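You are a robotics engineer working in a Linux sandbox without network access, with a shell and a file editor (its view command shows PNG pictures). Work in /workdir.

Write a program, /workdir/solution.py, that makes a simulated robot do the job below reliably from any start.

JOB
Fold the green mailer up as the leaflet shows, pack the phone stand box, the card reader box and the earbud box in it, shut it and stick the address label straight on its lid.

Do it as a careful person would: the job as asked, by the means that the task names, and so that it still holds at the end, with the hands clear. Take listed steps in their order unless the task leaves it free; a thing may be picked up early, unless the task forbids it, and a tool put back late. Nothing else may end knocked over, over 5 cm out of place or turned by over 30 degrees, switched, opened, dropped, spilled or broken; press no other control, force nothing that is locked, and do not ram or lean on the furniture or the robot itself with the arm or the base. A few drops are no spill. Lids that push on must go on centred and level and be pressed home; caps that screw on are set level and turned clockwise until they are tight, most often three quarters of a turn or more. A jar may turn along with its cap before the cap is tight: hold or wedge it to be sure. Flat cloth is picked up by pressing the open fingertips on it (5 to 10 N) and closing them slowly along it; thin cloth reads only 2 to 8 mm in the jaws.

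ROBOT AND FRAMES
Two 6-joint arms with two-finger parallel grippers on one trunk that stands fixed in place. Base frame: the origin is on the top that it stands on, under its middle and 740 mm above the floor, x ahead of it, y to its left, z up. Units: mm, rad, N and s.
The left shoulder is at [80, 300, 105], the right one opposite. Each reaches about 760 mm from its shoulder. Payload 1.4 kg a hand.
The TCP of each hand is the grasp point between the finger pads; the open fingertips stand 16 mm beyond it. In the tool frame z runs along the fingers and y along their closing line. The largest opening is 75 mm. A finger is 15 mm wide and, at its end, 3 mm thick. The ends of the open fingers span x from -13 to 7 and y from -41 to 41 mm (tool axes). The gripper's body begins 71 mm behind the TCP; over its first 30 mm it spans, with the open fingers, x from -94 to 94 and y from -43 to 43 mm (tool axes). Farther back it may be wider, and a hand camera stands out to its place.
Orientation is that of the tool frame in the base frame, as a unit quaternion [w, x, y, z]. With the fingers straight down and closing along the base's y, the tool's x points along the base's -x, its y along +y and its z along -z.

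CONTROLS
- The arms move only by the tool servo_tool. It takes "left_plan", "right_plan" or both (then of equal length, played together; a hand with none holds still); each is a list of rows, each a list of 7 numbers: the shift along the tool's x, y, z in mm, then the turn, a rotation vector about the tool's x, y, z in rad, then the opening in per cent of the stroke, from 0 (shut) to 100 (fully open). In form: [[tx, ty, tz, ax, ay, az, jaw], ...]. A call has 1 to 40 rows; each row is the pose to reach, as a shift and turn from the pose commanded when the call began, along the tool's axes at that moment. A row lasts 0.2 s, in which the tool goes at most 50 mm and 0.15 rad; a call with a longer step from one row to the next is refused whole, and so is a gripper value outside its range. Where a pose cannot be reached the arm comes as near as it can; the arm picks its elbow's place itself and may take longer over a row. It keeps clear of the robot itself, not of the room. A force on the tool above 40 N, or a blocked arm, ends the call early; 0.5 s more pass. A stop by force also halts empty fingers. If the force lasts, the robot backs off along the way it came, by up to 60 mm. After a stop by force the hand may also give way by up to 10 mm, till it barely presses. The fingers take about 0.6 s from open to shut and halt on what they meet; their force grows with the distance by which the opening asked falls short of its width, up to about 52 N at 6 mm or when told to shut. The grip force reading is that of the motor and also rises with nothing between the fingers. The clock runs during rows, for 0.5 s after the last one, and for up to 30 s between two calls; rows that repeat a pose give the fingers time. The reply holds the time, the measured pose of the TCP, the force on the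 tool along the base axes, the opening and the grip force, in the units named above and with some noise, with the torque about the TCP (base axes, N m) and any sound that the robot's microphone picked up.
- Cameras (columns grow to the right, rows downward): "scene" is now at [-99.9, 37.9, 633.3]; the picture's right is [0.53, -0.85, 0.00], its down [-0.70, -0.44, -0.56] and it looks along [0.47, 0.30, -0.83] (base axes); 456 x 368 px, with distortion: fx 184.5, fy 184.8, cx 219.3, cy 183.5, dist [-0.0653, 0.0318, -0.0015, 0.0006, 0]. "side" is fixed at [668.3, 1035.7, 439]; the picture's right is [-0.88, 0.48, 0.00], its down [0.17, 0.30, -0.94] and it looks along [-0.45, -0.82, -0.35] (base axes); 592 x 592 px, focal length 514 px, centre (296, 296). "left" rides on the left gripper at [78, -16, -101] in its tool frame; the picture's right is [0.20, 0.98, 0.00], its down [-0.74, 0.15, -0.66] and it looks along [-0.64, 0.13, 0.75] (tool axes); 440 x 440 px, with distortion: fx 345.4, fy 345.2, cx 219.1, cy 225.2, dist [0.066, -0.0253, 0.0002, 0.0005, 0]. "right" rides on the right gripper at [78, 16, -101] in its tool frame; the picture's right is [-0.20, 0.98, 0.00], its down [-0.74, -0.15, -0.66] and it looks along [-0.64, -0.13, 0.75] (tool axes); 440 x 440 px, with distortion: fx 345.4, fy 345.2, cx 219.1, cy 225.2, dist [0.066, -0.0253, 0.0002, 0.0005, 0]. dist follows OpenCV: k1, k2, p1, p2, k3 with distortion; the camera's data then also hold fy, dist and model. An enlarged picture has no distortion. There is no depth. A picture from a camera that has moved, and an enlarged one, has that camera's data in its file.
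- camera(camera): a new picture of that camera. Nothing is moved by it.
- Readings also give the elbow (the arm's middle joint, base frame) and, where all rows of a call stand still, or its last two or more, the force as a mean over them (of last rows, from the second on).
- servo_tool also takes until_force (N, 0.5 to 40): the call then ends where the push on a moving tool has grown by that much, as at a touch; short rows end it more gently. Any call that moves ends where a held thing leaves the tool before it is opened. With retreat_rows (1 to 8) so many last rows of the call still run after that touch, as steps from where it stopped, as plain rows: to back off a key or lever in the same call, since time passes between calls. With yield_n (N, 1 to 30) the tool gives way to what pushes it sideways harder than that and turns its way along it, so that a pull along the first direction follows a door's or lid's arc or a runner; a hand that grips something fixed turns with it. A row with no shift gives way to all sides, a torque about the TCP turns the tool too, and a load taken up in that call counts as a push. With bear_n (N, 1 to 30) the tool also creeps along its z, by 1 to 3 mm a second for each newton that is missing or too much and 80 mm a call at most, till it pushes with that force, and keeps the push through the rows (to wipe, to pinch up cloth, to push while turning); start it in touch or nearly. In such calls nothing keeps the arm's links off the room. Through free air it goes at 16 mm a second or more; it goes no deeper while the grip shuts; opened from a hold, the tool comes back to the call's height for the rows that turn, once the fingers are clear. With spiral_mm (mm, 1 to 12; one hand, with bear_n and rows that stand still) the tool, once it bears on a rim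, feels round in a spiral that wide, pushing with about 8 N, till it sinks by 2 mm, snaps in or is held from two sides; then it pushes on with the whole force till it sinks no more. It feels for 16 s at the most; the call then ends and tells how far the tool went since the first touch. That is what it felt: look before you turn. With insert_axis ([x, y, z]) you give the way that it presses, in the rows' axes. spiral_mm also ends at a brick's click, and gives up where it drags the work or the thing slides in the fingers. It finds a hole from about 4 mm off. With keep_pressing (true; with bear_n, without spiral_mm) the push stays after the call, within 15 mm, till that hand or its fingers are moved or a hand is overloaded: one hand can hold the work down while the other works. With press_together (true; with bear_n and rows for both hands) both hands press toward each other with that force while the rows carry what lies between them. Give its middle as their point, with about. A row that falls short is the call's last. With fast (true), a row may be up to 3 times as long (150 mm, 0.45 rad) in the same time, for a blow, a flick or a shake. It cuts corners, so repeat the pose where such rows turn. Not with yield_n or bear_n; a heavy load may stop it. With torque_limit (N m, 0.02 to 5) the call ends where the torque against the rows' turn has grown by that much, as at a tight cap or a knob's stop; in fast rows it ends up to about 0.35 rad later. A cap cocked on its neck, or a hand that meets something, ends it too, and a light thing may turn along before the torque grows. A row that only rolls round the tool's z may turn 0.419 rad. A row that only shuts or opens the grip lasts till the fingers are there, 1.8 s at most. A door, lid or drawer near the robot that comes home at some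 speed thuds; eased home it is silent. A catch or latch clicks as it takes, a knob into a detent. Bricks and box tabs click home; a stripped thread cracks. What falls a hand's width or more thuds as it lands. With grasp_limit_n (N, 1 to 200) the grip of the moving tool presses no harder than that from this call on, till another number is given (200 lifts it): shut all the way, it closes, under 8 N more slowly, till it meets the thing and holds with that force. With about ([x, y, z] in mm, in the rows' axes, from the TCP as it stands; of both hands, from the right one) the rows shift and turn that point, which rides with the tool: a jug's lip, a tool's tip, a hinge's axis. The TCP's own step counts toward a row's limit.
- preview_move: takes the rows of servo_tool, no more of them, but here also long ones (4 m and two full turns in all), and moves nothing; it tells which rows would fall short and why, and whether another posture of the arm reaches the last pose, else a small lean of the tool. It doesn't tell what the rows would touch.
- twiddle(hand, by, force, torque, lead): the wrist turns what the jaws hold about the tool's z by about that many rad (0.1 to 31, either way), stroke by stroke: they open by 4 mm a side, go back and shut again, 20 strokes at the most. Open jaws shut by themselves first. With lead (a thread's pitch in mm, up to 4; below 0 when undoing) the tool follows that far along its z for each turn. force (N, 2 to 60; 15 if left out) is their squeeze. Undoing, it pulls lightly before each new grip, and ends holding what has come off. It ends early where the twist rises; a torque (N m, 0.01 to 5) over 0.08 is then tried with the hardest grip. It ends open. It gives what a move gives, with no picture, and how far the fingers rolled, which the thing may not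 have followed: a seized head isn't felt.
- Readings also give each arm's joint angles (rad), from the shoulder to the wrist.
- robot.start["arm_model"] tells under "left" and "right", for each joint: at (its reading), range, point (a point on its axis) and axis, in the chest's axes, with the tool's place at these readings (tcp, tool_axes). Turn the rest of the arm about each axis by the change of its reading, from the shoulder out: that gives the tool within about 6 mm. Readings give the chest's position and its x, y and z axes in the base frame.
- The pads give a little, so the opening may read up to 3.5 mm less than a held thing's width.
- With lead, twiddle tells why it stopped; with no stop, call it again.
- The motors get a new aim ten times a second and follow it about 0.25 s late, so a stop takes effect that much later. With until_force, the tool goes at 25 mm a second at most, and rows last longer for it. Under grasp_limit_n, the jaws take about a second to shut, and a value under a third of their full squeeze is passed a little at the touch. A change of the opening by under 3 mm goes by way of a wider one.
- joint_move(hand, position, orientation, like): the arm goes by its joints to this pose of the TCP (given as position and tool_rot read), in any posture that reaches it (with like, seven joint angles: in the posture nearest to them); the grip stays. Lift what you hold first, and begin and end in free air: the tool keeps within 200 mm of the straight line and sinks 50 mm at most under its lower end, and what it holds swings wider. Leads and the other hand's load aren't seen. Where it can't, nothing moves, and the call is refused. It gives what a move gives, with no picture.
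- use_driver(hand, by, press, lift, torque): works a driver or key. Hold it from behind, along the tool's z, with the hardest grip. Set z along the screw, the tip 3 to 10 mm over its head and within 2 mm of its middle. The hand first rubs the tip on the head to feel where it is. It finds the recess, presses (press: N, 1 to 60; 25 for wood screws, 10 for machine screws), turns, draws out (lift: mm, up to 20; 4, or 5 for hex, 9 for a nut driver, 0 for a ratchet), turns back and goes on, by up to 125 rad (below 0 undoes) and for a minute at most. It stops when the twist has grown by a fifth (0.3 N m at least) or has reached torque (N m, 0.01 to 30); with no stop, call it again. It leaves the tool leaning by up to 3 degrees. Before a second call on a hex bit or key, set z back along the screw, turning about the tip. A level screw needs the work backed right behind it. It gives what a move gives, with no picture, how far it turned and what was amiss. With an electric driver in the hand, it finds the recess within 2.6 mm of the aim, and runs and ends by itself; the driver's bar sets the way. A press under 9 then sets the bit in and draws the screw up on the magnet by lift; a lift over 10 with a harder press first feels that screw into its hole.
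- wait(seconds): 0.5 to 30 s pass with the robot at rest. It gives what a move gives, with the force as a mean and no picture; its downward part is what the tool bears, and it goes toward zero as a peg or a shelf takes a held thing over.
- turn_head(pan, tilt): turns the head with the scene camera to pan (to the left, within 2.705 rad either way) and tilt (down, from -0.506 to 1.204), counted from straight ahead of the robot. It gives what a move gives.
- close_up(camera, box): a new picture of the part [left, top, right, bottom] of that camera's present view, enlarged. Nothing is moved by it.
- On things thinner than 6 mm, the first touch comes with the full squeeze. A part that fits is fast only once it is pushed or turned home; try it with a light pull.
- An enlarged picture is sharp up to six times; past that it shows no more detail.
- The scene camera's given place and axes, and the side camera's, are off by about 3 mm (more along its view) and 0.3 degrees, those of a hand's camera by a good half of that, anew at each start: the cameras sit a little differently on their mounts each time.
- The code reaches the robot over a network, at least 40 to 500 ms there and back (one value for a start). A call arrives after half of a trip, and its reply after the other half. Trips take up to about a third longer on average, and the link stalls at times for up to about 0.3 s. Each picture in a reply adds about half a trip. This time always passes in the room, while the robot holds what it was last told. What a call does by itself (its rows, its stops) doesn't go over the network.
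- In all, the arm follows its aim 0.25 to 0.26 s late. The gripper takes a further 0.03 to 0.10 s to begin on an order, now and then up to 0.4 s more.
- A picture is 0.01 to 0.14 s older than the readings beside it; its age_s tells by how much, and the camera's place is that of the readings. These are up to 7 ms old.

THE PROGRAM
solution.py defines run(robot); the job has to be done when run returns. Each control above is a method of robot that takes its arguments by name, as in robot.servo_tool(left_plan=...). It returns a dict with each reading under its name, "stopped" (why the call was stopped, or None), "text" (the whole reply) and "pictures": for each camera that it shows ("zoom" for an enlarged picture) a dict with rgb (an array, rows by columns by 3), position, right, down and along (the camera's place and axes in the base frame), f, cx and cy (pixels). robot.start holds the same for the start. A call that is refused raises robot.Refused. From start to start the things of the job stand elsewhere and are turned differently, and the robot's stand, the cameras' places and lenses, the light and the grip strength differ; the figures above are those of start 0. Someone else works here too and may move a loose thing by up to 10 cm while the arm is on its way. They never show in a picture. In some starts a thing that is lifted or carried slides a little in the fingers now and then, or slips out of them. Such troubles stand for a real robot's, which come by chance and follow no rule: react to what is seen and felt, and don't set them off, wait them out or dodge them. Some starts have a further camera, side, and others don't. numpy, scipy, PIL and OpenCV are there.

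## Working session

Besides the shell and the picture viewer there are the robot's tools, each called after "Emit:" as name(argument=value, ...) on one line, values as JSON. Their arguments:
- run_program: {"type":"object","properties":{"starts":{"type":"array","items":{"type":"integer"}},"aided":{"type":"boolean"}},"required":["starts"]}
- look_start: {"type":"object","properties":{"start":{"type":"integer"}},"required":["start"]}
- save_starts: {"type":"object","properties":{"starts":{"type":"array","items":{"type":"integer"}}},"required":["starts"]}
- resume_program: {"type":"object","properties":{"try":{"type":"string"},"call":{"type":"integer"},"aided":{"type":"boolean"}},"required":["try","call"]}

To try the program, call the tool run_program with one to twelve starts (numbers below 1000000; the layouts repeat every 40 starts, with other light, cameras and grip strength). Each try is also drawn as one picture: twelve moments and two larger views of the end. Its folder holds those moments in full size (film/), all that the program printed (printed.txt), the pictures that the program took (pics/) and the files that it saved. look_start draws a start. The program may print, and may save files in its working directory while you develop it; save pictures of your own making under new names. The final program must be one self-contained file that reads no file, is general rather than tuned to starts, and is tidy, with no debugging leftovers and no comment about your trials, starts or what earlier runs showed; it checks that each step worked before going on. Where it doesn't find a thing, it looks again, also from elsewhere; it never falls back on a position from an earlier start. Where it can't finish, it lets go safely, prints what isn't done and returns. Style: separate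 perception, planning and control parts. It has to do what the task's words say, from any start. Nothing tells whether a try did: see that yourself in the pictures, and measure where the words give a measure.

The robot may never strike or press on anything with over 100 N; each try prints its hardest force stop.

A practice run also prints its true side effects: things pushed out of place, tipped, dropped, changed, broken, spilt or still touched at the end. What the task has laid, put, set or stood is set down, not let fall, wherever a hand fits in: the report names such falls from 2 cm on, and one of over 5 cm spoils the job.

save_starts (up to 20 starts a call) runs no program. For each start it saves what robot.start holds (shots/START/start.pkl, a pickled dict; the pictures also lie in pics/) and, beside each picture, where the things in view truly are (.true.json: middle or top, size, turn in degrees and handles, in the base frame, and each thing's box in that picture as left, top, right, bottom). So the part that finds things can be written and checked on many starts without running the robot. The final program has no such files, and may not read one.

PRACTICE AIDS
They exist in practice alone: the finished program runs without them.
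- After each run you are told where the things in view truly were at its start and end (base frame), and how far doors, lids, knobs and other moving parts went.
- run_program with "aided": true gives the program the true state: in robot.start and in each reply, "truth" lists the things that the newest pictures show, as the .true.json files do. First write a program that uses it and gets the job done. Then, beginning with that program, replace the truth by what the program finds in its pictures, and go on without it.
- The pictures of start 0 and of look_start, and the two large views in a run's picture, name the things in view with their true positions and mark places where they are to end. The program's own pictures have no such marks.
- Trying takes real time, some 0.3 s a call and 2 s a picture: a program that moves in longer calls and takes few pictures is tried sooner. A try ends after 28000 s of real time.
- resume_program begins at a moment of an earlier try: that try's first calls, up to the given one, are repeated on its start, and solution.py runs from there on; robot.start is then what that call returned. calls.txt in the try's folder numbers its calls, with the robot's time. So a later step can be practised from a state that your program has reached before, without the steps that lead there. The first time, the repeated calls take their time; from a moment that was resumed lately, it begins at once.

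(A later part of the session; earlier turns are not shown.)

```bash
cd /workdir; cat dev/p6_work.py dev/p8_job.py
```

```text
# ----------------------------------------------------------------------------
# Control, part 2: carrying out plans
# ----------------------------------------------------------------------------

SQUEEZE = 13


class Hands:
    """Takes the hands through free air and along the stations of a plan."""

    def __init__(self, arms, eyes):
        self.arms, self.eyes = arms, eyes
        self.room = Room({hand: arms[hand].kin for hand in HANDS}, np.eye(4), {})
        self.angles = {}
        self.rng = np.random.default_rng(0)
        self.holder = self.carrier = None

    def refresh(self):
        self.room.place, self.room.things, self.angles = self.eyes.place, self.eyes.solids(), self.eyes.angles

    def expect(self, *args, **more):
        self.eyes.expect(*args, **more)
        self.refresh()

    def glance(self, hand):
        """Lines a hand up with the mailer by its own camera."""
        was = self.room.place
        self.eyes.track(self.eyes.hand_view(hand))
        self.refresh()
        distance, turn = gap(was, self.room.place)
        if distance + 150 * turn > 25:
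            raise Trouble("the mailer has moved")

    def balls(self, hand):
        arm = self.arms[hand]
        return coarse(arm_balls(arm.kin, arm.true_q, arm.opening))

    def check(self, why):
        if why:
            raise Trouble(why)

    def way(self, hand, start, goal, openings, solids, balls, load=None):
        """Rows that lead through free air from some true joint angles to others, or None."""
        kin = self.arms[hand].kin
        way = route(kin, start, goal, openings, solids, balls, self.rng, load)
        return way and [(stop - kin.departure(stop - kin.errors[:6]), np.zeros(6), jaw if load is None else 0) for stop, jaw in way]

    def travel(self, *orders):
        """Takes the first of some orders for which the ways are free; each is a list of hand, true joint angles and opening."""
        solids = self.room.solids(self.angles)
        for legs in orders:
            now, ways = {hand: (self.arms[hand].true_q, self.arms[hand].opening) for hand in HANDS}, []
            for hand, q, opening in legs:
                balls = coarse(arm_balls(self.arms[other(hand)].kin, *now[other(hand)]))
                ways.append({hand: self.way(hand, now[hand][0], q, (now[hand][1], opening), solids, [balls])})
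                now[hand] = q, opening
                if not ways[-1][hand]:
                    break
            else:
                for way in ways:
                    self.check(self.arms.play(way, grasp_limit_n=200))
                return
        raise Trouble("there is no free way for the hands")

    def leg(self, hand, station):
        return hand, self.arms[hand].kin.solve(self.room.place @ station.pose)[0], station.opening

    def legs_aside(self, hand, balls):
        """The leg that takes a hand clear of some balls, if it is not."""
        arm = self.arms[hand]
        if clearance(arm_balls(arm.kin, arm.true_q[None], arm.opening), {}, balls, ("table",))[0] > 20:
            return []
        q = np.column_stack([*grid(np.linspace(-1.6, 0.6, 12), (-0.2, 0.1, 0.4), (0.9, 1.3), (0.6, 1.1), [np.pi / 2], [0.0])])
        free = clearance(arm_balls(arm.kin, q, arm.opening), self.room.solids(self.angles), [*balls, self.balls(other(hand))])
        return [(hand, q[np.argmin(np.abs(q - arm.true_q) @ [3, 1, 1, 1, 1, 1] - free)], arm.jaw)]

    def make_way(self, hand, balls):
        self.travel(self.legs_aside(hand, balls))

    def passage(self, leg):
        """The balls that an arm passes through on the straight way to a leg's end, with room to spare."""
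        arm = self.arms[leg[0]]
        return coarse(arm_balls(arm.kin, np.linspace(arm.true_q, leg[1], 6), arm.opening)) + [0, 0, 0, 15]

    def prepare(self, plan):
        """Brings the hands to the start of a plan, the holder pressing."""
        work, idle = self.leg(plan.hand, plan.stations[0]), other(plan.hand)
        if plan.holder:
            hold = self.leg(idle, plan.holder[-1])
            self.travel(self.legs_aside(plan.hand, [self.passage(hold)]) + [hold, work], self.legs_aside(idle, [self.passage(work)]) + [work, hold])
            self.glance(idle)
            self.hold(idle, plan.holder)
        else:
            self.travel(self.legs_aside(idle, [self.passage(work), self.room.sweep(plan.hand, plan.stations)]) + [work])

    def goal(self, station, force=NO_FORCE, opening=None):
        return Goal(self.room.place_at(station) @ station.pose, station.opening if opening is None else opening, force, station.spot)

    def hold(self, hand, stations):
        """Presses the mailer down."""
        self.press(hand, self.room.place @ stations[-2].pose, PRESS)
        self.holder = hand

    def let_go(self):
        hand, self.holder = self.holder, None
        if hand:
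            self.arms.move({hand: [Goal(force=-EZ * PRESS / 3), Goal(shift(14 * EZ) @ self.arms[hand].aim)]})

    def come_free(self):
        """After trouble: lets go of the mailer where it is and draws the hands back along their fingers."""
        self.let_go()
        hand, self.carrier = self.carrier, None
        if hand:
            self.arms.move({hand: [Goal(opening=45)]}, hold=3, grasp_limit_n=200)
        for hand in HANDS:
            arm = self.arms[hand]
            if arm.tip[2] < 75:
                self.arms.move({hand: [Goal(shift(-60 * arm.aim[:3, 2]) @ arm.aim)]}, step=12)

    def step(self, hand, goals, **options):
        """Moves the working hand; the holding hand leans against its push."""
        paths = {hand: goals}
        if self.holder:
            paths[self.holder] = [Goal(force=-EZ * PRESS - 0.5 * goal.force * [1, 1, 0]) for goal in goals]
        self.check(self.arms.move(paths, **options))

    def follow(self, hand, stations, effort=0.0):
        """Goes along stations, pushing as hard as it takes where they say so. Returns that force and what it lacks, mm."""
        arm, lag = self.arms[hand], 0.0
        for station in stations:
            if station.push is None:
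                effort = 0.0
                self.step(hand, [self.goal(station)], step=12 if station.touch and station.tag != "near" else 25)
                if station.tag == "near":
                    self.glance(hand)
                    self.step(hand, [self.goal(station)])
                    self.arms.settle([hand])
                self.trace(hand, station, effort, 0)
                continue
            push, effort = self.room.place[:3, :3] @ station.push, max(effort, 3.0 * bool(station.grip and station.push[2] > 0.2))
            for _ in range(4 if station is stations[-1] else 2):
                goal = self.goal(station, effort * push)
                self.step(hand, [goal], step=10)
                lag = (apply(goal.pose, station.spot) - apply(arm.pose, station.spot)) @ push
                self.trace(hand, station, effort, lag)
                if abs(lag) > 1:
                    effort = np.clip(effort + 0.9 * lag / max(push @ arm.softness(station.spot) @ push, 0.8), 0, 18)
                if abs(lag) < (1.5 if station is stations[-1] else 6):
                    break
        return effort, lag

    def trace(self, hand, station, effort, lag):
        pass

    def press(self, hand, T, force, spot=(1, 0, TIP)):
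        """Sets the tool down at about a pose and presses there. Gives the pose at the height that it was found."""
        self.step(hand, [Goal(shift(4 * EZ) @ T), Goal(shift(-5 * EZ) @ T)], step=4, hold=1)
        height = (apply(self.arms[hand].pose, spot) - apply(T, spot))[2]
        self.trace(hand, Station(T[None], 0, {}, spot=spot, tag="feel"), force, height)
        T = shift(height * EZ) @ T
        self.step(hand, [Goal(T, force=-force * t * EZ, spot=spot) for t in (0.6, 1)])
        return T

    def transfer(self, plan, name):
        """Carries a box from where the hand's camera finds it."""
        hand, arm, was = plan.hand, self.arms[plan.hand], self.room.things[name]
        above, take, lifted, over, near, put, off = plan.stations
        place = self.room.place
        self.prepare(plan)
        found = self.eyes.find_box(self.eyes.hand_view(hand), name)
        self.refresh()
        box = self.room.things[name]
        distance, turn = gap(was.pose, box.pose)
        if not found or distance + 60 * turn > 30:
            raise Trouble(f"the {name} is not where it was")
        source = box.pose @ inv(was.pose) @ place
        held, solids = inv(source @ take.pose), self.room.solids(self.angles)
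        del solids[name]
        ends = arm.kin.solve(np.array([source @ lifted.pose, place @ over.pose]))[0]
        way = self.way(hand, *ends, [box.size[1]] * 2, solids, [self.balls(other(hand))], apply(held, box.corners))
        if not way:
            raise Trouble(f"there is no free way for the {name}")
        self.step(hand, [Goal(shift(22 * EZ) @ source @ take.pose)])
        self.arms.settle([hand], tolerance=2)
        self.step(hand, [Goal(source @ take.pose)], step=12)
        self.step(hand, [Goal(opening=0)], hold=2, grasp_limit_n=35)
        if abs(arm.opening - box.size[1]) > 5:
            self.step(hand, [Goal(opening=take.opening), Goal(source @ above.pose)], grasp_limit_n=200)
            raise Trouble(f"the {name} was missed")
        self.step(hand, [Goal(source @ lifted.pose)])
        if self.arms.play({hand: way}) and abs(arm.opening - box.size[1]) > 5:
            raise Trouble(f"the {name} slipped from the hand")
        self.arms.move({hand: [Goal(place @ over.pose), Goal(place @ near.pose)]}, step=20)
        self.arms.settle([hand])
        self.arms.move({hand: [Goal(place @ put.pose)]}, step=10)
        self.step(hand, [Goal(opening=put.opening)], hold=1, grasp_limit_n=200)
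        self.step(hand, [Goal(place @ off.pose)], step=15)
        T = place @ put.pose @ held @ box.pose
        self.eyes.belief.put(name, [*T[:2, 3], yaw_of(T)], [4, 4, 0.08])
        found = self.eyes.find_box(self.eyes.hand_view(hand), name) or self.eyes.find_box(self.eyes.whole_view(), name)
        self.refresh()
        if not found:
            raise Trouble(f"the {name} was lost on the way")

    def take_wall(self, plan):
        """Grips the front wall, which stands it upright."""
        hand, (above, astride, grip) = plan.hand, plan.stations[:3]
        self.prepare(Plan(0, hand, plan.stations))
        self.glance(hand)
        self.follow(hand, [astride])
        self.carrier = hand
        self.step(hand, [self.goal(grip, opening=8), self.goal(grip, opening=0)], step=2, hold=3, grasp_limit_n=200)
        self.trace(hand, grip, 0, 0)
        if not 0.8 < self.arms[hand].opening < 8:
            raise Trouble("the front wall was not gripped")

    def free_wall(self, plan, grip, off, above):
        self.step(plan.hand, [self.goal(grip, opening=8), self.goal(off)], step=2)
        self.step(plan.hand, [self.goal(above)])
        self.carrier = None

    def carry(self, hand, stations):
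        self.step(hand, [self.goal(s, opening=0) for s in stations], step=14, turn=0.06)
        self.trace(hand, stations[-1], 0, 0)

    def slide(self, plan):
        """Moves the mailer by its front wall."""
        self.take_wall(plan)
        self.carry(plan.hand, plan.stations[3:-2])
        self.arms.settle([plan.hand], tolerance=2)
        self.free_wall(plan, *plan.stations[-3:])
        self.expect(place=plan.stations[-1].place, slip=4)

    def bend_front(self, plan, seconds):
        """Folds the front wall far over in the fingers and holds it so, that it may stay upright."""
        self.take_wall(plan)
        over, hand = plan.stations[3:-2], plan.hand
        self.carry(hand, over[:-1])
        self.arms.settle([hand], tries=2)
        self.arms.wait(seconds)
        self.trace(hand, over[-2], 0, 0)
        self.carry(hand, over[-2::-1] + over[-1:])
        self.free_wall(plan, *plan.stations[-3:])
        self.expect({"front": 90, "front ear+": -18, "front ear-": -18}, 8, slip=4)

    def crease_back(self, plan, seconds):
        """Lifts the floor by the front wall while the other hand pins the back wall to the table."""
        hand, place = plan.hand, self.room.place
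        self.take_wall(plan)
        self.room.place, self.angles = place, plan.stations[2].angles
        self.travel([self.leg(other(hand), plan.holder[-1])])
        self.hold(other(hand), plan.holder)
        up, down = ([s for s in plan.stations if s.tag == tag] for tag in ("up", "down"))
        self.carry(hand, up)
        self.arms.wait(seconds)
        self.trace(hand, up[-1], 0, 0)
        self.carry(hand, down[:1])
        self.let_go()
        self.room.place, self.angles = down[0].place, down[0].angles
        self.make_way(other(hand), [self.room.sweep(hand, down), *[card_balls(s.place, s.angles) for s in down]])
        self.room.place = place
        self.carry(hand, down[1:])
        self.free_wall(plan, *plan.stations[-3:])
        self.expect({"back": down[0].angles["back"]}, 10, slip=6)

    def pinch(self, plan, name, wanted):
        """Pinches a flap up, again and again till it should rest at the angle wanted."""
        hand, arm = plan.hand, self.arms[plan.hand]
        self.prepare(plan)
        _, near, _, down, *lift = plan.stations
        self.follow(hand, [near])
        first, length = -1 if lift[-1].pose[2, 1] > 0 else 1, FLAPS[name][0]
        axis, most = self.room.place[:3, :3] @ PANELS[name].axis, np.degrees(gap(down.pose, lift[-1].pose)[1])
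        T, corners = self.room.place @ down.pose, tip_corners(down.opening, first)
        inner = corners[apply(T, corners)[:, 2] < apply(T, corners)[:, 2].min() + 1].mean(0)
        middle = inner * [1, 0, 1]
        seated = self.press(hand, turn_about(apply(T, inner), -axis * CARD / down.opening) @ T, PRESS, middle)
        seated = turn_about(apply(seated, middle), axis * (rotvec(arm.pose[:3, :3] @ seated[:3, :3].T) @ axis)) @ seated
        rest, held = self.angles.get(name, 0) + self.angles.get("top" + name[-1], 0), True
        pivot = by_crease = apply(seated, inner)

        def rolled(angle, width, opening=None, share=1.0, press=PRESS):
            """The hand rolled about the inner fingertip, which bears that share more of the push than the outer one."""
            spot = inner + first * (width - down.opening) / 2 * EY
            T = turn_about(pivot, axis * np.radians(angle)) @ seated
            return Goal(shift(pivot - apply(T, spot)) @ T, opening, -press * EZ, middle + (spot - middle) * share)

        def holds(goals, squeeze, **options):
            why = self.arms.move({hand: goals}, turn=0.1, grasp_limit_n=squeeze, **options)
            if why: print("   ", why[:90])
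            self.trace(hand, down, 0, np.degrees(rotvec(arm.pose[:3, :3] @ seated[:3, :3].T) @ axis))
            return not why and arm.opening > (42 if rest < 10 else 8)

        for _ in range(4):
            reach, flat, roll = length * np.cos(np.radians(rest)), rest < 10, 3
            held = holds([rolled(3 * t, reach + 3, 0, t) for t in [0, 0, 0, *np.linspace(0, 1, 28 if flat else 6)]], 7)
            if held and flat:
                held = holds([rolled(a, arm.opening, share=t) for a, t in ((1.5, 0.5), (0, 0), (-1, -0.3))], 7, hold=3)
                pivot = pivot * EZ + apply(arm.pose, inner + first * (arm.opening + 2 - down.opening) / 2 * EY) * [1, 1, 0]
                held = held and holds([rolled(a, arm.opening + 2, share=t) for a, t in ((-1, -0.3), (-1, -0.3), (0, 0.3), (1, 1))], SQUEEZE)
            if held:
                roll = most
                held = holds([rolled(a, arm.opening + 2) for a in np.linspace(4, most, 13)], SQUEEZE if flat else 11, hold=6)
            if held:
                rest = max(rest, rest_after(most - 10 + np.degrees(np.arccos(min((arm.opening + 5.5) / length, 1)))))
            self.arms.move({hand: [rolled(roll, FULL, FULL, press=PRESS / 2), rolled(3, FULL, press=0)]}, step=6, turn=0.1, grasp_limit_n=200)
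            if not held or rest >= wanted:
                break
            pivot = by_crease - 2 * self.room.place[:3, :3] @ outward(name)
            self.step(hand, [Goal(shift(5 * EZ) @ arm.aim), Goal(shift(5 * EZ) @ rolled(3, FULL).pose), rolled(0, FULL, share=0, press=0)])
        self.step(hand, [Goal(shift(-65 * arm.aim[:3, 2]) @ arm.aim)], step=12)
        self.expect({name: rest}, 8 if held else 30, slip=4)

    def fold(self, plan, seconds, name, rest):
        """Pushes a panel along a plan, holds it there for a while, and eases it back to where it rests."""
        self.prepare(plan)
        effort, lag = self.follow(plan.hand, plan.stations[1:])
        if seconds:
            self.arms.wait(seconds)
        self.trace(plan.hand, plan.stations[-1], effort, lag)
        pushes = [s for s in plan.stations if s.push is not None][::-1]
        last = next((s for s in pushes if s.angles[name] < rest - 5), pushes[-1])
        back = pushes[1:pushes.index(last) + 1]
        R = self.room.place[:3, :3]
        goals = [self.goal(s, R @ s.push * effort * 0.7 * max(0, s.angles[name] - rest) / (pushes[0].angles[name] - rest)) for s in back]
        self.step(plan.hand, goals + [Goal(shift(-8 * R @ last.push) @ self.room.place @ last.pose)], step=14)
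        self.let_go()
        self.expect({name: rest}, 8, slip=4)

    def roll(self, plan, tag):
        """Rolls an inner wall over and squeezes it against the outer one till its tabs are home."""
        hand, (*rolling, squeeze, loose, off) = plan.hand, plan.stations
        self.prepare(plan)
        self.follow(hand, rolling)
        self.step(hand, [self.goal(squeeze), Goal(opening=0)], step=4, hold=3, grasp_limit_n=200)
        self.trace(hand, squeeze, 0, 0)
        self.step(hand, [self.goal(loose)], hold=1)
        self.trace(hand, loose, 0, 0)
        self.step(hand, [self.goal(off)])
        self.let_go()
        self.expect(side_at(self.angles, tag, 90, 180), 8, slip=4)


# ----------------------------------------------------------------------------
# The job, step by step
# ----------------------------------------------------------------------------

class Job(Hands):

    def __init__(self, robot):
        arms = Arms(robot)
        super().__init__(arms, Eyes(arms))

    def attempt(self, step, *args, tries=4):
        """Runs a step; after trouble it frees the hands, looks again and starts the step anew."""
        for left in range(tries)[::-1]:
            try:
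                return step(*args)
            except Trouble as trouble:
                print(f"{step.__name__}: {trouble}")
                self.come_free()
                self.room.caution += 8 * ("robot's body" in str(trouble))
                if not left:
                    raise
                self.look_round()

    def look(self, *hands):
        """Looks at the mailer from the head and from some hands."""
        for hand in hands:
            self.eyes.track(self.eyes.hand_view(hand))
        self.eyes.track(self.eyes.head_view(apply(self.eyes.place, (-50, 0, 40)), 230))
        self.refresh()

    def look_round(self):
        self.look()
        view = self.eyes.whole_view()
        self.eyes.ground.add(view)
        for name in ("label", *ITEMS):
            self.eyes.find_box(view, name)
        self.refresh()

    def survey(self):
        """Finds the things, and learns how each arm errs by looking at the blank from several postures."""
        eyes, view = self.eyes, self.eyes.scene_view(self.eyes.head)
        if not eyes.find_blank(view):
            raise Trouble("the mailer was not found")
        for name in ("label", *ITEMS):
            eyes.find_box(view, name)
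        self.refresh()
        aims = apply(self.room.place, [(x, y, 0) for x in (-90, 0, 80) for y in (-130, 0, 130)])
        for hand in sorted(HANDS, key=lambda h: np.linalg.norm(self.arms[h].tip - aims[4])):
            arm, used = self.arms[hand], []
            self.make_way(other(hand), [np.array([[*aims[4][:2], z, 200] for z in (100, 300)])])
            for _ in range(8):
                q = lookouts(self.room, {}, hand, arm.mount, aims, (260, 380), self.rng, [self.balls(other(hand))])
                fresh = np.min([np.minimum(np.linalg.norm(q - each, axis=1), 1.3) for each in used], 0) if used else 0
                self.travel([(hand, q[np.argmax(fresh - 0.3 * np.linalg.norm(q - arm.true_q, axis=1))], FULL)])
                if eyes.fit(eyes.hand_view(hand), "mailer", (12, 7, 4, 2.5, 2), rough=len(used) < 3):
                    used.append(arm.true_q)
                self.refresh()
                if len(used) == 5:
                    break
            else:
                raise Trouble(f"the {hand} arm could not be calibrated")
        for point in ((200, -500), (200, 500), self.room.place[:2, 3]):
            view = eyes.turn_head(point)
            eyes.ground.add(view)
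            for name in ("label", *ITEMS):
                if name not in eyes.belief:
                    eyes.find_box(view, name)
        self.refresh()

    def park(self, name, places):
        """Moves a box out of the way of the blank at some places, if it is in it."""
        box = self.room.things[name]
        if distance_to_blank(box.corners[:, :2], places).min() < 70:
            plan = plan_transfer(self.room, self.angles, name, parking(self.room, self.eyes.ground, name, places))
            if plan:
                self.transfer(plan, name)

    def planned(self, plan):
        if plan is None:
            raise Trouble("no way to do it was found")
        return plan

    def lift(self, name, wanted):
        """Pinches a flap up till it rests at an angle."""
        plan = self.planned(plan_pinch(self.room, self.angles, name))
        self.pinch(plan, name, wanted)
        self.look(plan.hand)
        if self.angles[name] + self.angles.get("top" + name[-1], 0) < wanted - 6:
            raise Trouble(f"the {name} flap did not stay up")

    def move_mailer(self, goal, tolerance=30):
        for _ in range(5):
            distance, turn = gap(self.room.place, goal)
            if distance + 150 * turn < tolerance:
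                return
            plan = self.planned(plan_slide(self.room, self.angles, goal))
            self.slide(plan)
            self.look(plan.hand)
        raise Trouble("the mailer did not follow")

    def stand_front(self):
        plan = self.planned(plan_bend_front(self.room, self.angles))
        self.bend_front(plan, 15)
        self.look(plan.hand)

    def lift_back(self):
        plan = self.planned(plan_crease_back(self.room, self.angles))
        self.crease_back(plan, 14)
        self.look(plan.hand)

    def stand_back(self):
        plan = self.planned(plan_fold_back(self.room, self.angles))
        self.fold(plan, 15, "back", 90)
        self.look(plan.hand)

    def turn_ear(self, name):
        plan = self.planned(plan_ear(self.room, self.angles, name))
        self.fold(plan, 10, name, 85)
        self.look(plan.hand)

    def curl(self, tag):
        plan = self.planned(plan_curl(self.room, self.angles, tag))
        self.fold(plan, 3, "outer" + tag, 45)
        self.look(plan.hand)

    def lock_side(self, tag):
        plan = self.planned(plan_roll(self.room, self.angles, tag))
        self.roll(plan, tag)
        self.look(plan.hand)
```

```bash
cd /workdir; cat dev/x.py; cat dev/lib2.py; cat dev/t30.py
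```

```text
# ---- dev experiment helper (aided)
import os
TN={'front':'front wall','back':'back wall','lid':'lid','tuck':'tuck flap'}
for t_,s_ in (('+','right'),('-','left')):
    for a_,b_ in (('front ear','front ear'),('back ear','back ear'),('outer','outer wall'),('top','wall top'),('inner','inner wall'),('wing','lid wing')): TN[a_+t_]=s_+' '+b_
class Proxy:
    def __init__(s,robot): s.r=robot; s.n=0; s.start=robot.start; s.Refused=robot.Refused; s.tr={}; s.last=[]; s.t=0; s.note(robot.start)
    def note(s,r):
        T=r.get('truth') or []; s.truth=T; s.t=r.get('time_s',s.t)
        for t in T: s.tr[t['name'].replace('green mailer ','')]=t
        s.last=[t['name'].replace('green mailer ','') for t in T]
        for l in r.get('text','').splitlines():
            if 'heard' in l or 'sound' in l.lower(): print('  SOUND',l[:100])
    def __getattr__(s,k):
        def f(**a): s.n+=1; r=getattr(s.r,k)(**a); s.note(r); return r
        return f
def ang(a): return ' '.join('%s=%.0f'%(k.replace('ront ear','e').replace('ack ear','e'),v) for k,v in a.items() if abs(v)>1.5)
class XE(Eyes):
    TRUE=True; LOG=False
    def truth_angles(s): R=s.robot; return {n:R.tr[t]['now'] for n,t in TN.items() if t in R.last}
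    def track(s,view):
        R=s.robot; ta=s.truth_angles(); before=copy.deepcopy(s.belief)
        if s.TRUE: s.expect(ta,0.7)
        ok=Eyes.track(s,view); z,n,met=s.belief.last
        o=''
        if 'green mailer' in R.last:
            m=R.tr['green mailer']; o='err %s %.1f'%(np.round(s.place[:2,3]-m['centre'][:2]).astype(int),wrap(np.degrees(yaw_of(s.place))-m['yaw'],90))
        if s.LOG or not ok: print('   see',view.source,ok,'%d/%d'%(met.sum(),len(met)),o)
        s.k=getattr(s,'k',0)+1; v=copy.copy(view); v.eye=None; v.known={}; v.smooth=v.shares=None
        dump((v,before['mailer'],before.spread('mailer'),s.belief['mailer'],ta,ok,R.truth),'v%03d.pkl'%s.k)
        return ok
class X(Job):
    @staticmethod
    def get(robot,verbose=1):
        P=Proxy(robot)
        if 'arm_model' in robot.start and robot.start.get('time_s',0)<2:
            c=X.__new__(X); A=Arms(P); Hands.__init__(c,A,XE(A)); c.done=[]; c.n=0; c.side=View(robot.start['pictures']['side']) if 'side' in robot.start['pictures'] else None
        else:
            t0=robot.start['time_s']; print('t0',t0)
            for f in sorted(glob.glob('/workdir/runs/*/ck_*.pkl'),key=lambda f:(abs(float(f.split('_')[-1][:-4])-t0)//3,-int(f.split('/')[3][:3])))[:12]:
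                c,P.n,P.tr=undump(f); e=max(np.abs(c.arms[h].q-np.array(robot.start[h+'_joint angles'])[JOINTS]).max() for h in HANDS)
                if e<.02: break
            else: raise Exception('no checkpoint')
            print('resumed',f)
        c.robot=c.arms.robot=c.eyes.robot=P; c.verbose=verbose; c.room.__dict__.setdefault('caution',0); return c
    def do(s,tag,f,*a,tries=2):
        if tag in s.done: return
        t=time.time(); s.attempt(f,*a,tries=tries); s.done.append(tag); s.obs(tag); P=s.robot; s.arms.wait(0.5)
        s.robot=s.arms.robot=s.eyes.robot=None
        dump((s,P.n,P.tr),'ck_%s_%.1f.pkl'%(tag.replace(' ','_'),P.t)); s.robot=s.arms.robot=s.eyes.robot=P
        M=s.room.place; print('DONE',tag,'call',P.n,'t=%.0f'%P.t,np.round(M[:2,3]),'%.0f'%np.degrees(yaw_of(M)),ang(s.angles))
    def look(s,*h):
        Job.look(s,*h)
        if s.eyes.TRUE and s.side and len(s.eyes.truth_angles())<14:
            s.snap(apply(s.room.place,(-30,0,40)),170,'side'); s.expect(s.eyes.truth_angles(),0.7)
    def obs(s,tag): pass
    def snap(s,P,half=100,tag=''):
        if s.side is None: return
        c=s.side; uv=c.project(np.array(P,float)); k=c.f[0]*half/apply(inv(c.pose),P)[2]
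        try: r=s.arms.take(s.robot.close_up(camera='side',box=[int(uv[0]-k),int(uv[1]-k),int(uv[0]+k),int(uv[1]+k)]))
        except s.robot.Refused: return
        s.save(r['pictures']['zoom'],tag)
    def cam(s,cam,tag=''): s.save(s.arms.take(s.robot.camera(camera=cam))['pictures'][cam],tag)
    def save(s,p,tag):
        s.n+=1; cv2.imwrite('s%02d_%s.png'%(s.n,tag.replace(' ','_')),(255*(p['rgb'][:,:,::-1]/255.)**0.7).astype(np.uint8))
    def trace(s,h,st,effort,lag):
        if not s.verbose: return
        if st.tag=='feel': print('  feel %.1f'%lag); return
        if s.verbose==2 and st.tag=='down': s.snap(s.arms[h].tip,55,'down')
        A=s.arms; R=s.robot; a=A[h]; B=inv(s.room.place); now={n:R.tr[t]['now'] for n,t in TN.items() if t in R.last and (abs(R.tr[t]['now']-s.angles.get(n,0))>2.5 or abs(st.angles.get(n,0)-s.angles.get(n,0))>2.5)}
        m=R.tr.get('green mailer'); err=apply(B@a.pose,st.spot)-apply(st.pose,st.spot)
        print(' ',st.tag or '',np.round(apply(B@a.pose,st.spot)).astype(int),'e',np.round(err).astype(int),'f%.0f l%.1f'%(effort,lag),'w%.1f g%.0f'%(a.opening,a.grip),np.round(B[:3,:3]@a.force).astype(int),'M%s y%.0f t%.0f'%(np.round(apply(B,m['centre'])[:2]).astype(int),wrap(m['yaw']-np.degrees(yaw_of(s.room.place)),90),m.get('tilt',0)) if 'green mailer' in R.last else '',ang(now))
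    def planned(s,plan):
        plan=Job.planned(s,plan)
        f=lambda T:'b%.0f d%.0f'%(bearing_of(T[:3,2]),np.degrees(np.arcsin(-T[2,2])))
        if s.verbose: print('PLAN',plan.hand,'%.1f'%plan.cost,f(plan.stations[0].pose),'->',f(plan.stations[-1].pose),'hold '+str(np.round(apply(plan.holder[-2].pose,(0,0,TIP))[:2]))+f(plan.holder[-2].pose) if plan.holder else '')
        return plan

import sys,traceback
def run(robot):
    out=sys.stdout; sys.stdout=open('log.txt','w',1)
    try: main(robot)
    except Exception as e: traceback.print_exc(limit=-3,file=sys.stdout); print(repr(e)[:100],file=out)
    finally: sys.stdout=out
import sys,os; os.environ['OPENBLAS_NUM_THREADS']='1'; sys.path.insert(0,'/workdir/dev')
for _f in ('p0_geom','p1_see','p2_arm','p4_plan','p5_moves','p3_ctl','p7_eyes','p6_work','p8_job','dbg','x'): exec(compile(open(f'/workdir/dev/{_f}.py').read(),_f,'exec'))
def things(s):
    T={}
    for f in glob.glob(f'/workdir/shots/{s%40}/pics/*.true.json'):
        for t in json.load(open(f))['things']: T[t['name'].replace('green mailer ','')]=t
    return T
def mailer(T):
    m=T['green mailer']; y=np.radians(m['yaw']); c=np.array(m['centre'][:2]); best=None
    for k in range(4):
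        M=flat_pose(*c,y+k*np.pi/2); e=0
        for n,p in PANELS.items():
            if n in TN and TN[n] in T: e+=np.linalg.norm(apply(M,[*p.outline.mean(0),0])[:2]-T[TN[n]]['centre'][:2])
        if 'inside' in T: e+=np.linalg.norm(apply(M,[-4,0,0])[:2]-T['inside']['top'][:2])
        if best is None or e<best[0]: best=e,M
    return best[1]
class FR:
    def __init__(s,n): s.start=pickle.load(open(f'/workdir/shots/{n}/start.pkl','rb'))
ST=pickle.load(open('/workdir/shots/23/start.pkl','rb'))
KINS={h:Kinematics(ST['arm_model'][h],np.array(ST['chest position'])) for h in HANDS}
_s=open('/workdir/dev/lib.py').read(); exec(_s[_s.index('def bdr'):])
def room_of(s):
    T=things(s); th={n:Box(flat_pose(*T[n]['centre'][:2],np.radians(T[n]['yaw'])),sp.size) for n,sp in ITEMS.items() if n in T}
    if 'label feeder' in T: th['feeder']=Box(flat_pose(*T['label feeder']['centre'][:2],np.radians(T['label feeder']['yaw'])),FEEDER)
    return Room(KINS,mailer(T),th)
# t30.py "[(x,y,yaw)]" [op prefixes]: op costs at places
from lib2 import *
def seq():
    o=[('pf',lambda r:plan_pinch(r,{},'front'))]+[('pi'+t,lambda r,t=t:plan_pinch(r,{'front':45},'inner'+t)) for t in '-+']
    a={'inner+':22,'inner-':22}
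    o.append(('bend',lambda r,a=a:plan_bend_front(r,{**a,'front':50})))
    a={**a,'front':90,'front ear+':-25,'front ear-':-25}; o.append(('crease',lambda r,a=a:plan_crease_back(r,a)))
    o+=[('qi'+t,lambda r,t=t:plan_pinch(r,{'front':90,'front ear+':-25,'front ear-':-25},'inner'+t)) for t in '-+']
    a={**a,'back':int(os.environ.get('B',40))}; o.append(('back',lambda r,a=a:plan_fold_back(r,a)))
    a={**a,'back':90,'lid':0,'back ear+':-25,'back ear-':-25}
    for n in ('front ear-','back ear-','front ear+','back ear+'):
        o.append((n[0]+'e'+n[-1],lambda r,a=a,n=n:plan_ear(r,a,n))); a={**a,n:80}
    for t in '-+':
        o.append(('curl'+t,lambda r,a=a,t=t:plan_curl(r,a,t))); a=side_at(a,t,45,60)
        o.append(('roll'+t,lambda r,a=a,t=t:plan_roll(r,a,t))); a=side_at(a,t,90,180)
    return o
if __name__=='__main__':
  for P in eval(sys.argv[1]):
    r=Room(KINS,flat_pose(P[0],P[1],np.radians(P[2])),{}); o=''; t0=time.time()
    for n,f in seq():
        if len(sys.argv)>2 and not any(n.startswith(k) for k in sys.argv[2:]): continue
        p=f(r); o+=' %s:%s'%(n,'%s%.1f'%(p.hand[0],p.cost) if p else '--') if p else ''
        if p and n=='back': o+='(y%.0f %s %s)'%(apply(p.stations[-1].pose,(0,0,TIP))[1],p.stations[-1].touch[0],bdr(p.stations[1].pose))
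        if p and n[:2] in('pi','qi'): o+='(%.0f)'%p.stations[-1].angles['inner'+n[-1]]
        if p and n in('bend','crease'): o+='(%.0f)'%max(s.angles['front' if n=='bend' else 'back'] for s in p.stations if s.tag in('over','up'))
    print(P,o,'%.0fs'%(time.time()-t0),flush=True)
```

```bash
cd /workdir; ls runs | tail -5; cat dev/ed.py; sed -n '/^def bdr/,$p' dev/lib.py; cat dev/p3_ctl.py
```

```text
043_start9
044_start18
044_start23
044_start30
045_start23
def sub(p,*pairs):
    p='/workdir/dev/'+p; s=open(p).read()
    for a,b in pairs:
        assert a in s,(p,a)
        s=s.replace(a,b)
    open(p,'w').write(s)
def between(p,a,b,new):
    p='/workdir/dev/'+p; s=open(p).read(); i=s.index(a); j=s.index(b,i+1) if b else len(s); open(p,'w').write(s[:i]+new+s[j:])
def bdr(T):
    z=T[:3,2]; b=bearing_of(z); d=np.degrees(np.arcsin(-z[2])); R0=tool_axes(b,d,0)[0]; return '(%.0f,%.0f,%.0f)'%(b,d,np.degrees(np.arctan2(T[:3,0]@R0[:,1],T[:3,0]@R0[:,0])))
def culprits(r,hand,s,which,balls=()):
    K=r.kins[hand]; T=r.place@s.poses[which]; q,bey=K.solve(T); ik=(K.slack(T)>0.04)&(np.abs(q[:,4]-np.pi/2)<1.35)
    C=arm_balls(K,q,s.opening); S=r.solids(s.angles); up=np.float32([0,0,3000]); fr={'table/pole':clearance(C,{},(),s.touch),'own':own_clearance(K,C)}
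    if len(balls): fr['other']=clearance(C+up,{},[b+[0,0,3000,0] for b in balls])
    for n in S: fr[n]=clearance(C+up,{n:Solid(shift(up)@S[n].pose,S[n].outline,S[n].low,S[n].high)},(),s.touch,s.grip)
    A=np.array(list(fr.values())); o={}
    for i in range(len(T)):
        if not ik[i]: k='reach' if bey[i]>-12 else 'J%d'%(np.minimum(q[i]-K.low-np.eye(6)[4]*.2,K.high-q[i]-np.eye(6)[4]*.2).argmin()+1); v=0
        else: k=list(fr)[A[:,i].argmin()]; v=A[:,i].min()
        if v>0: k='ok'
        n,b=o.get(k,(0,-999)); o[k]=(n+1,max(b,v))
    return ' '.join('%s:%d(%.0f)'%(k,*v) for k,v in o.items())
def stuck(r,hand,st,balls=()):
    i=r.stuck
    if i==0: return 'at 0: '+culprits(r,hand,st[0],np.flatnonzero(np.isfinite(st[0].bias)),balls)
    w=r.trail[-1][0]; nxt=w
    if not st[i].keep: nxt=np.flatnonzero(np.sqrt(np.maximum(3-st[i-1].poses[w,:3,:3].reshape(-1,9)@st[i].poses[:,:3,:3].reshape(-1,9).T,0)).min(0)<.42)
    return 'at %d/%d (%d left: %s): '%(i,len(st),len(w),''.join(bdr(st[i-1].poses[k]) for k in w[:3]))+culprits(r,hand,st[i],nxt,balls)
def debug():
    old=Room.chain
    def chain(s,hand,stations,balls=(),**k):
        c=old(s,hand,stations,balls,**k)
        print('  ',hand,'holder' if len(balls) else 'actor','ok %.1f %s->%s'%(c,bdr(stations[0].pose),bdr(stations[-1].pose)) if np.isfinite(c) else stuck(s,hand,stations,balls))
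        return c
    Room.chain=chain
if os.environ.get('DBG'): debug()


# ----------------------------------------------------------------------------
# Control, part 1: moving the arms
# ----------------------------------------------------------------------------

LAG = np.array([0.7, 3.0, 1.5, 10, 9.5, 8]) * 1e-3  # by how much friction keeps each turning joint behind its aim
NO_FORCE = np.zeros(3)


class Trouble(Exception):
    """A step did not work."""


def read_pose(reply, hand):
    w, x, y, z = reply[hand + "_tool_rot"]
    return pose(Rotation.from_quat([x, y, z, w]).as_matrix(), reply[hand + "_position"])


class Goal:
    """A true tool pose, a jaw opening, and the force that a spot of the tool is to exert there. None keeps what was."""

    def __init__(self, pose=None, opening=None, force=NO_FORCE, spot=(0, 0, TIP)):
        self.pose, self.opening, self.force, self.spot = pose, opening, force, spot


class Arm:
    """What is known of one arm: its readings, and the aim that it was last given."""

    def __init__(self, hand, start):
        self.hand = hand
        self.kin = Kinematics(start["arm_model"][hand], np.array(start["chest position"]))
        self.heading = np.zeros(6)
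        self.q = self.kin.rest.copy()
        self.read(start)
        self.aim_here()
        self.jaw = min(self.opening, FULL)
        self.mount = inv(self.read_pose) @ View(start["pictures"][hand]).pose

    def read(self, reply):
        q = np.array(reply[self.hand + "_joint angles"])[JOINTS]
        self.heading = np.clip(self.heading + (q - self.q) / 0.004, -1, 1)
        self.q, self.read_pose = q, read_pose(reply, self.hand)
        self.opening = reply[self.hand + "_gripper_width"]
        self.grip = reply[self.hand + "_finger_force"]
        self.force = np.array(reply[self.hand + "_force"])

    def aim_here(self):
        self.q_aim, self.sent = self.q.copy(), self.read_pose
        self.trim, self.drive, self.give = np.zeros((3, 6))

    @property
    def true_q(self):
        return self.q + self.kin.departure(self.q, self.heading)

    @property
    def pose(self):
        """Where the tool truly is."""
        return self.kin.forward(self.true_q)

    @property
    def aim(self):
        return self.kin.true_pose(self.q_aim)

    @property
    def tip(self):
        return apply(self.pose, (0, 0, TIP))

    def camera(self, q, heading, errors):
        """Where the hand's camera is at some readings, if the arm errs so."""
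        tool = self.kin.frame_for(errors) @ self.kin.as_read(q + self.kin.departure(q, heading, errors))
        return tool @ self.mount @ pose(rot(errors[27:30]), errors[24:27])

    def softness(self, spot):
        """The matrix that turns a force at a spot of the tool into the mm that it gives."""
        levers = self.kin.levers(self.q, spot)
        return levers.T @ (levers / STIFFNESS[:, None]) / 1000


class Arms:
    """Moves both arms along paths of true tool poses."""

    def __init__(self, robot):
        self.robot = robot
        self.arm = {hand: Arm(hand, robot.start) for hand in HANDS}
        self.reply = robot.start

    def __getitem__(self, hand):
        return self.arm[hand]

    def take(self, reply):
        self.reply = reply
        if "left_position" in reply:
            for arm in self.arm.values():
                arm.read(reply)
        return reply

    def wait(self, seconds):
        self.take(self.robot.wait(seconds=seconds))

    def move(self, paths, step=30.0, turn=0.12, hold=0, **options):
        """Runs paths {hand: [Goal, ...]} side by side in straight pieces. Returns None, or why the move ended early."""
        stops = {}
        for hand, path in paths.items():
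            arm = self.arm[hand]
            stops[hand] = [(arm.aim, arm.give, arm.jaw)]
            for goal in path:
                T, _, jaw = stops[hand][-1]
                T = T if goal.pose is None else goal.pose
                give = arm.kin.yielding(arm.kin.inverse(T), goal.force, goal.spot)
                stops[hand].append((T, give, jaw if goal.opening is None else goal.opening))
        rows = {hand: [] for hand in paths}
        for i in range(1, max(len(s) for s in stops.values())):
            ends = {hand: (s[min(i, len(s)) - 1], s[min(i, len(s) - 1)]) for hand, s in stops.items()}
            gaps = [gap(a[0], b[0]) for a, b in ends.values()]
            count = max(1, *(int(np.ceil(max(d / step, a / turn) - 1e-3)) for d, a in gaps))
            for hand, (a, b) in ends.items():
                for t in np.arange(1, count + 1) / count:
                    q = self.arm[hand].kin.inverse(blend(a[0], b[0], t))
                    rows[hand].append((q, a[1] + (b[1] - a[1]) * t, a[2] + (b[2] - a[2]) * t))
        return self.play({hand: r + r[-1:] * hold for hand, r in rows.items()}, **options)

    def play(self, rows, **options):
        """Runs rows {hand: [(joint readings, the joints' give, opening), ...]} of equal length."""
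        rows = self.within_limits(rows, 2.8 if options.get("fast") else 1)
        for first in range(0, len(next(iter(rows.values()))), 40):
            plans, last = {}, {}
            for hand, all_rows in rows.items():
                arm, plans[hand + "_plan"] = self.arm[hand], []
                for q, give, jaw in all_rows[first:first + 40]:
                    arm.drive = np.clip(arm.drive + (q - arm.q_aim) / 0.003, -1, 1)
                    arm.trim = arm.trim * np.exp(-np.abs(q - arm.q_aim).max())
                    arm.q_aim, arm.give, arm.jaw = q, give, jaw
                    T = arm.kin.as_read(np.clip(q + give + arm.trim + LAG * arm.drive, arm.kin.low, arm.kin.high))
                    D = inv(arm.sent) @ T
                    plans[hand + "_plan"].append([*map(float, D[:3, 3]), *map(float, rotvec(D[:3, :3])),
                                                  float(np.clip(100 * jaw / FULL, 0, 100))])
                    last[hand] = T
            reply = self.take(self.robot.servo_tool(**plans, **options))
            short = [line for line in reply["text"].splitlines() if "out of reach" in line or "short by" in line]
            for hand in rows:
                arm = self.arm[hand]
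                arm.sent = last[hand]
                if reply["stopped"] or any(line.startswith(hand) for line in short):
                    arm.aim_here()
            if reply["stopped"] or short:
                return reply["stopped"] or short[0]
        return None

    def within_limits(self, rows, pace):
        """The same rows, with more put in wherever a step would be too long."""
        def fill(a, b):
            share = 0
            for hand in rows:
                ends = np.array([a[hand][0] + a[hand][1], b[hand][0] + b[hand][1]])
                distance, angle = gap(*self.arm[hand].kin.forward(ends))
                share = max(share, distance / 38 / pace, angle / 0.105 / pace, np.abs(ends[0] - ends[1]).max() / 0.2 / pace)
            if share <= 1:
                return [b]
            count = int(np.ceil(share))
            parts = [{h: tuple(u + (v - u) * i / count for u, v in zip(a[h], b[h])) for h in rows} for i in range(count + 1)]
            return [row for pair in zip(parts, parts[1:]) for row in fill(*pair)]

        done = [{hand: (self.arm[hand].q_aim, self.arm[hand].give, self.arm[hand].jaw) for hand in rows}]
        for row in zip(*rows.values()):
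            done += fill(done[-1], dict(zip(rows, row)))
        return {hand: [row[hand] for row in done[1:]] for hand in rows}

    def settle(self, hands, tries=3, tolerance=0.8):
        """Trims the aims in free air until the tools stand where they are wanted."""
        for _ in range(tries):
            off = [self.arm[h] for h in hands if np.linalg.norm(self.arm[h].tip - apply(self.arm[h].aim, (0, 0, TIP))) > tolerance]
            if not off:
                break
            for arm in off:
                arm.trim = np.clip(arm.trim + 0.7 * (arm.q_aim - arm.q), -0.03, 0.03)
            self.play({arm.hand: [(arm.q_aim, arm.give, arm.jaw)] * 2 for arm in off})
```

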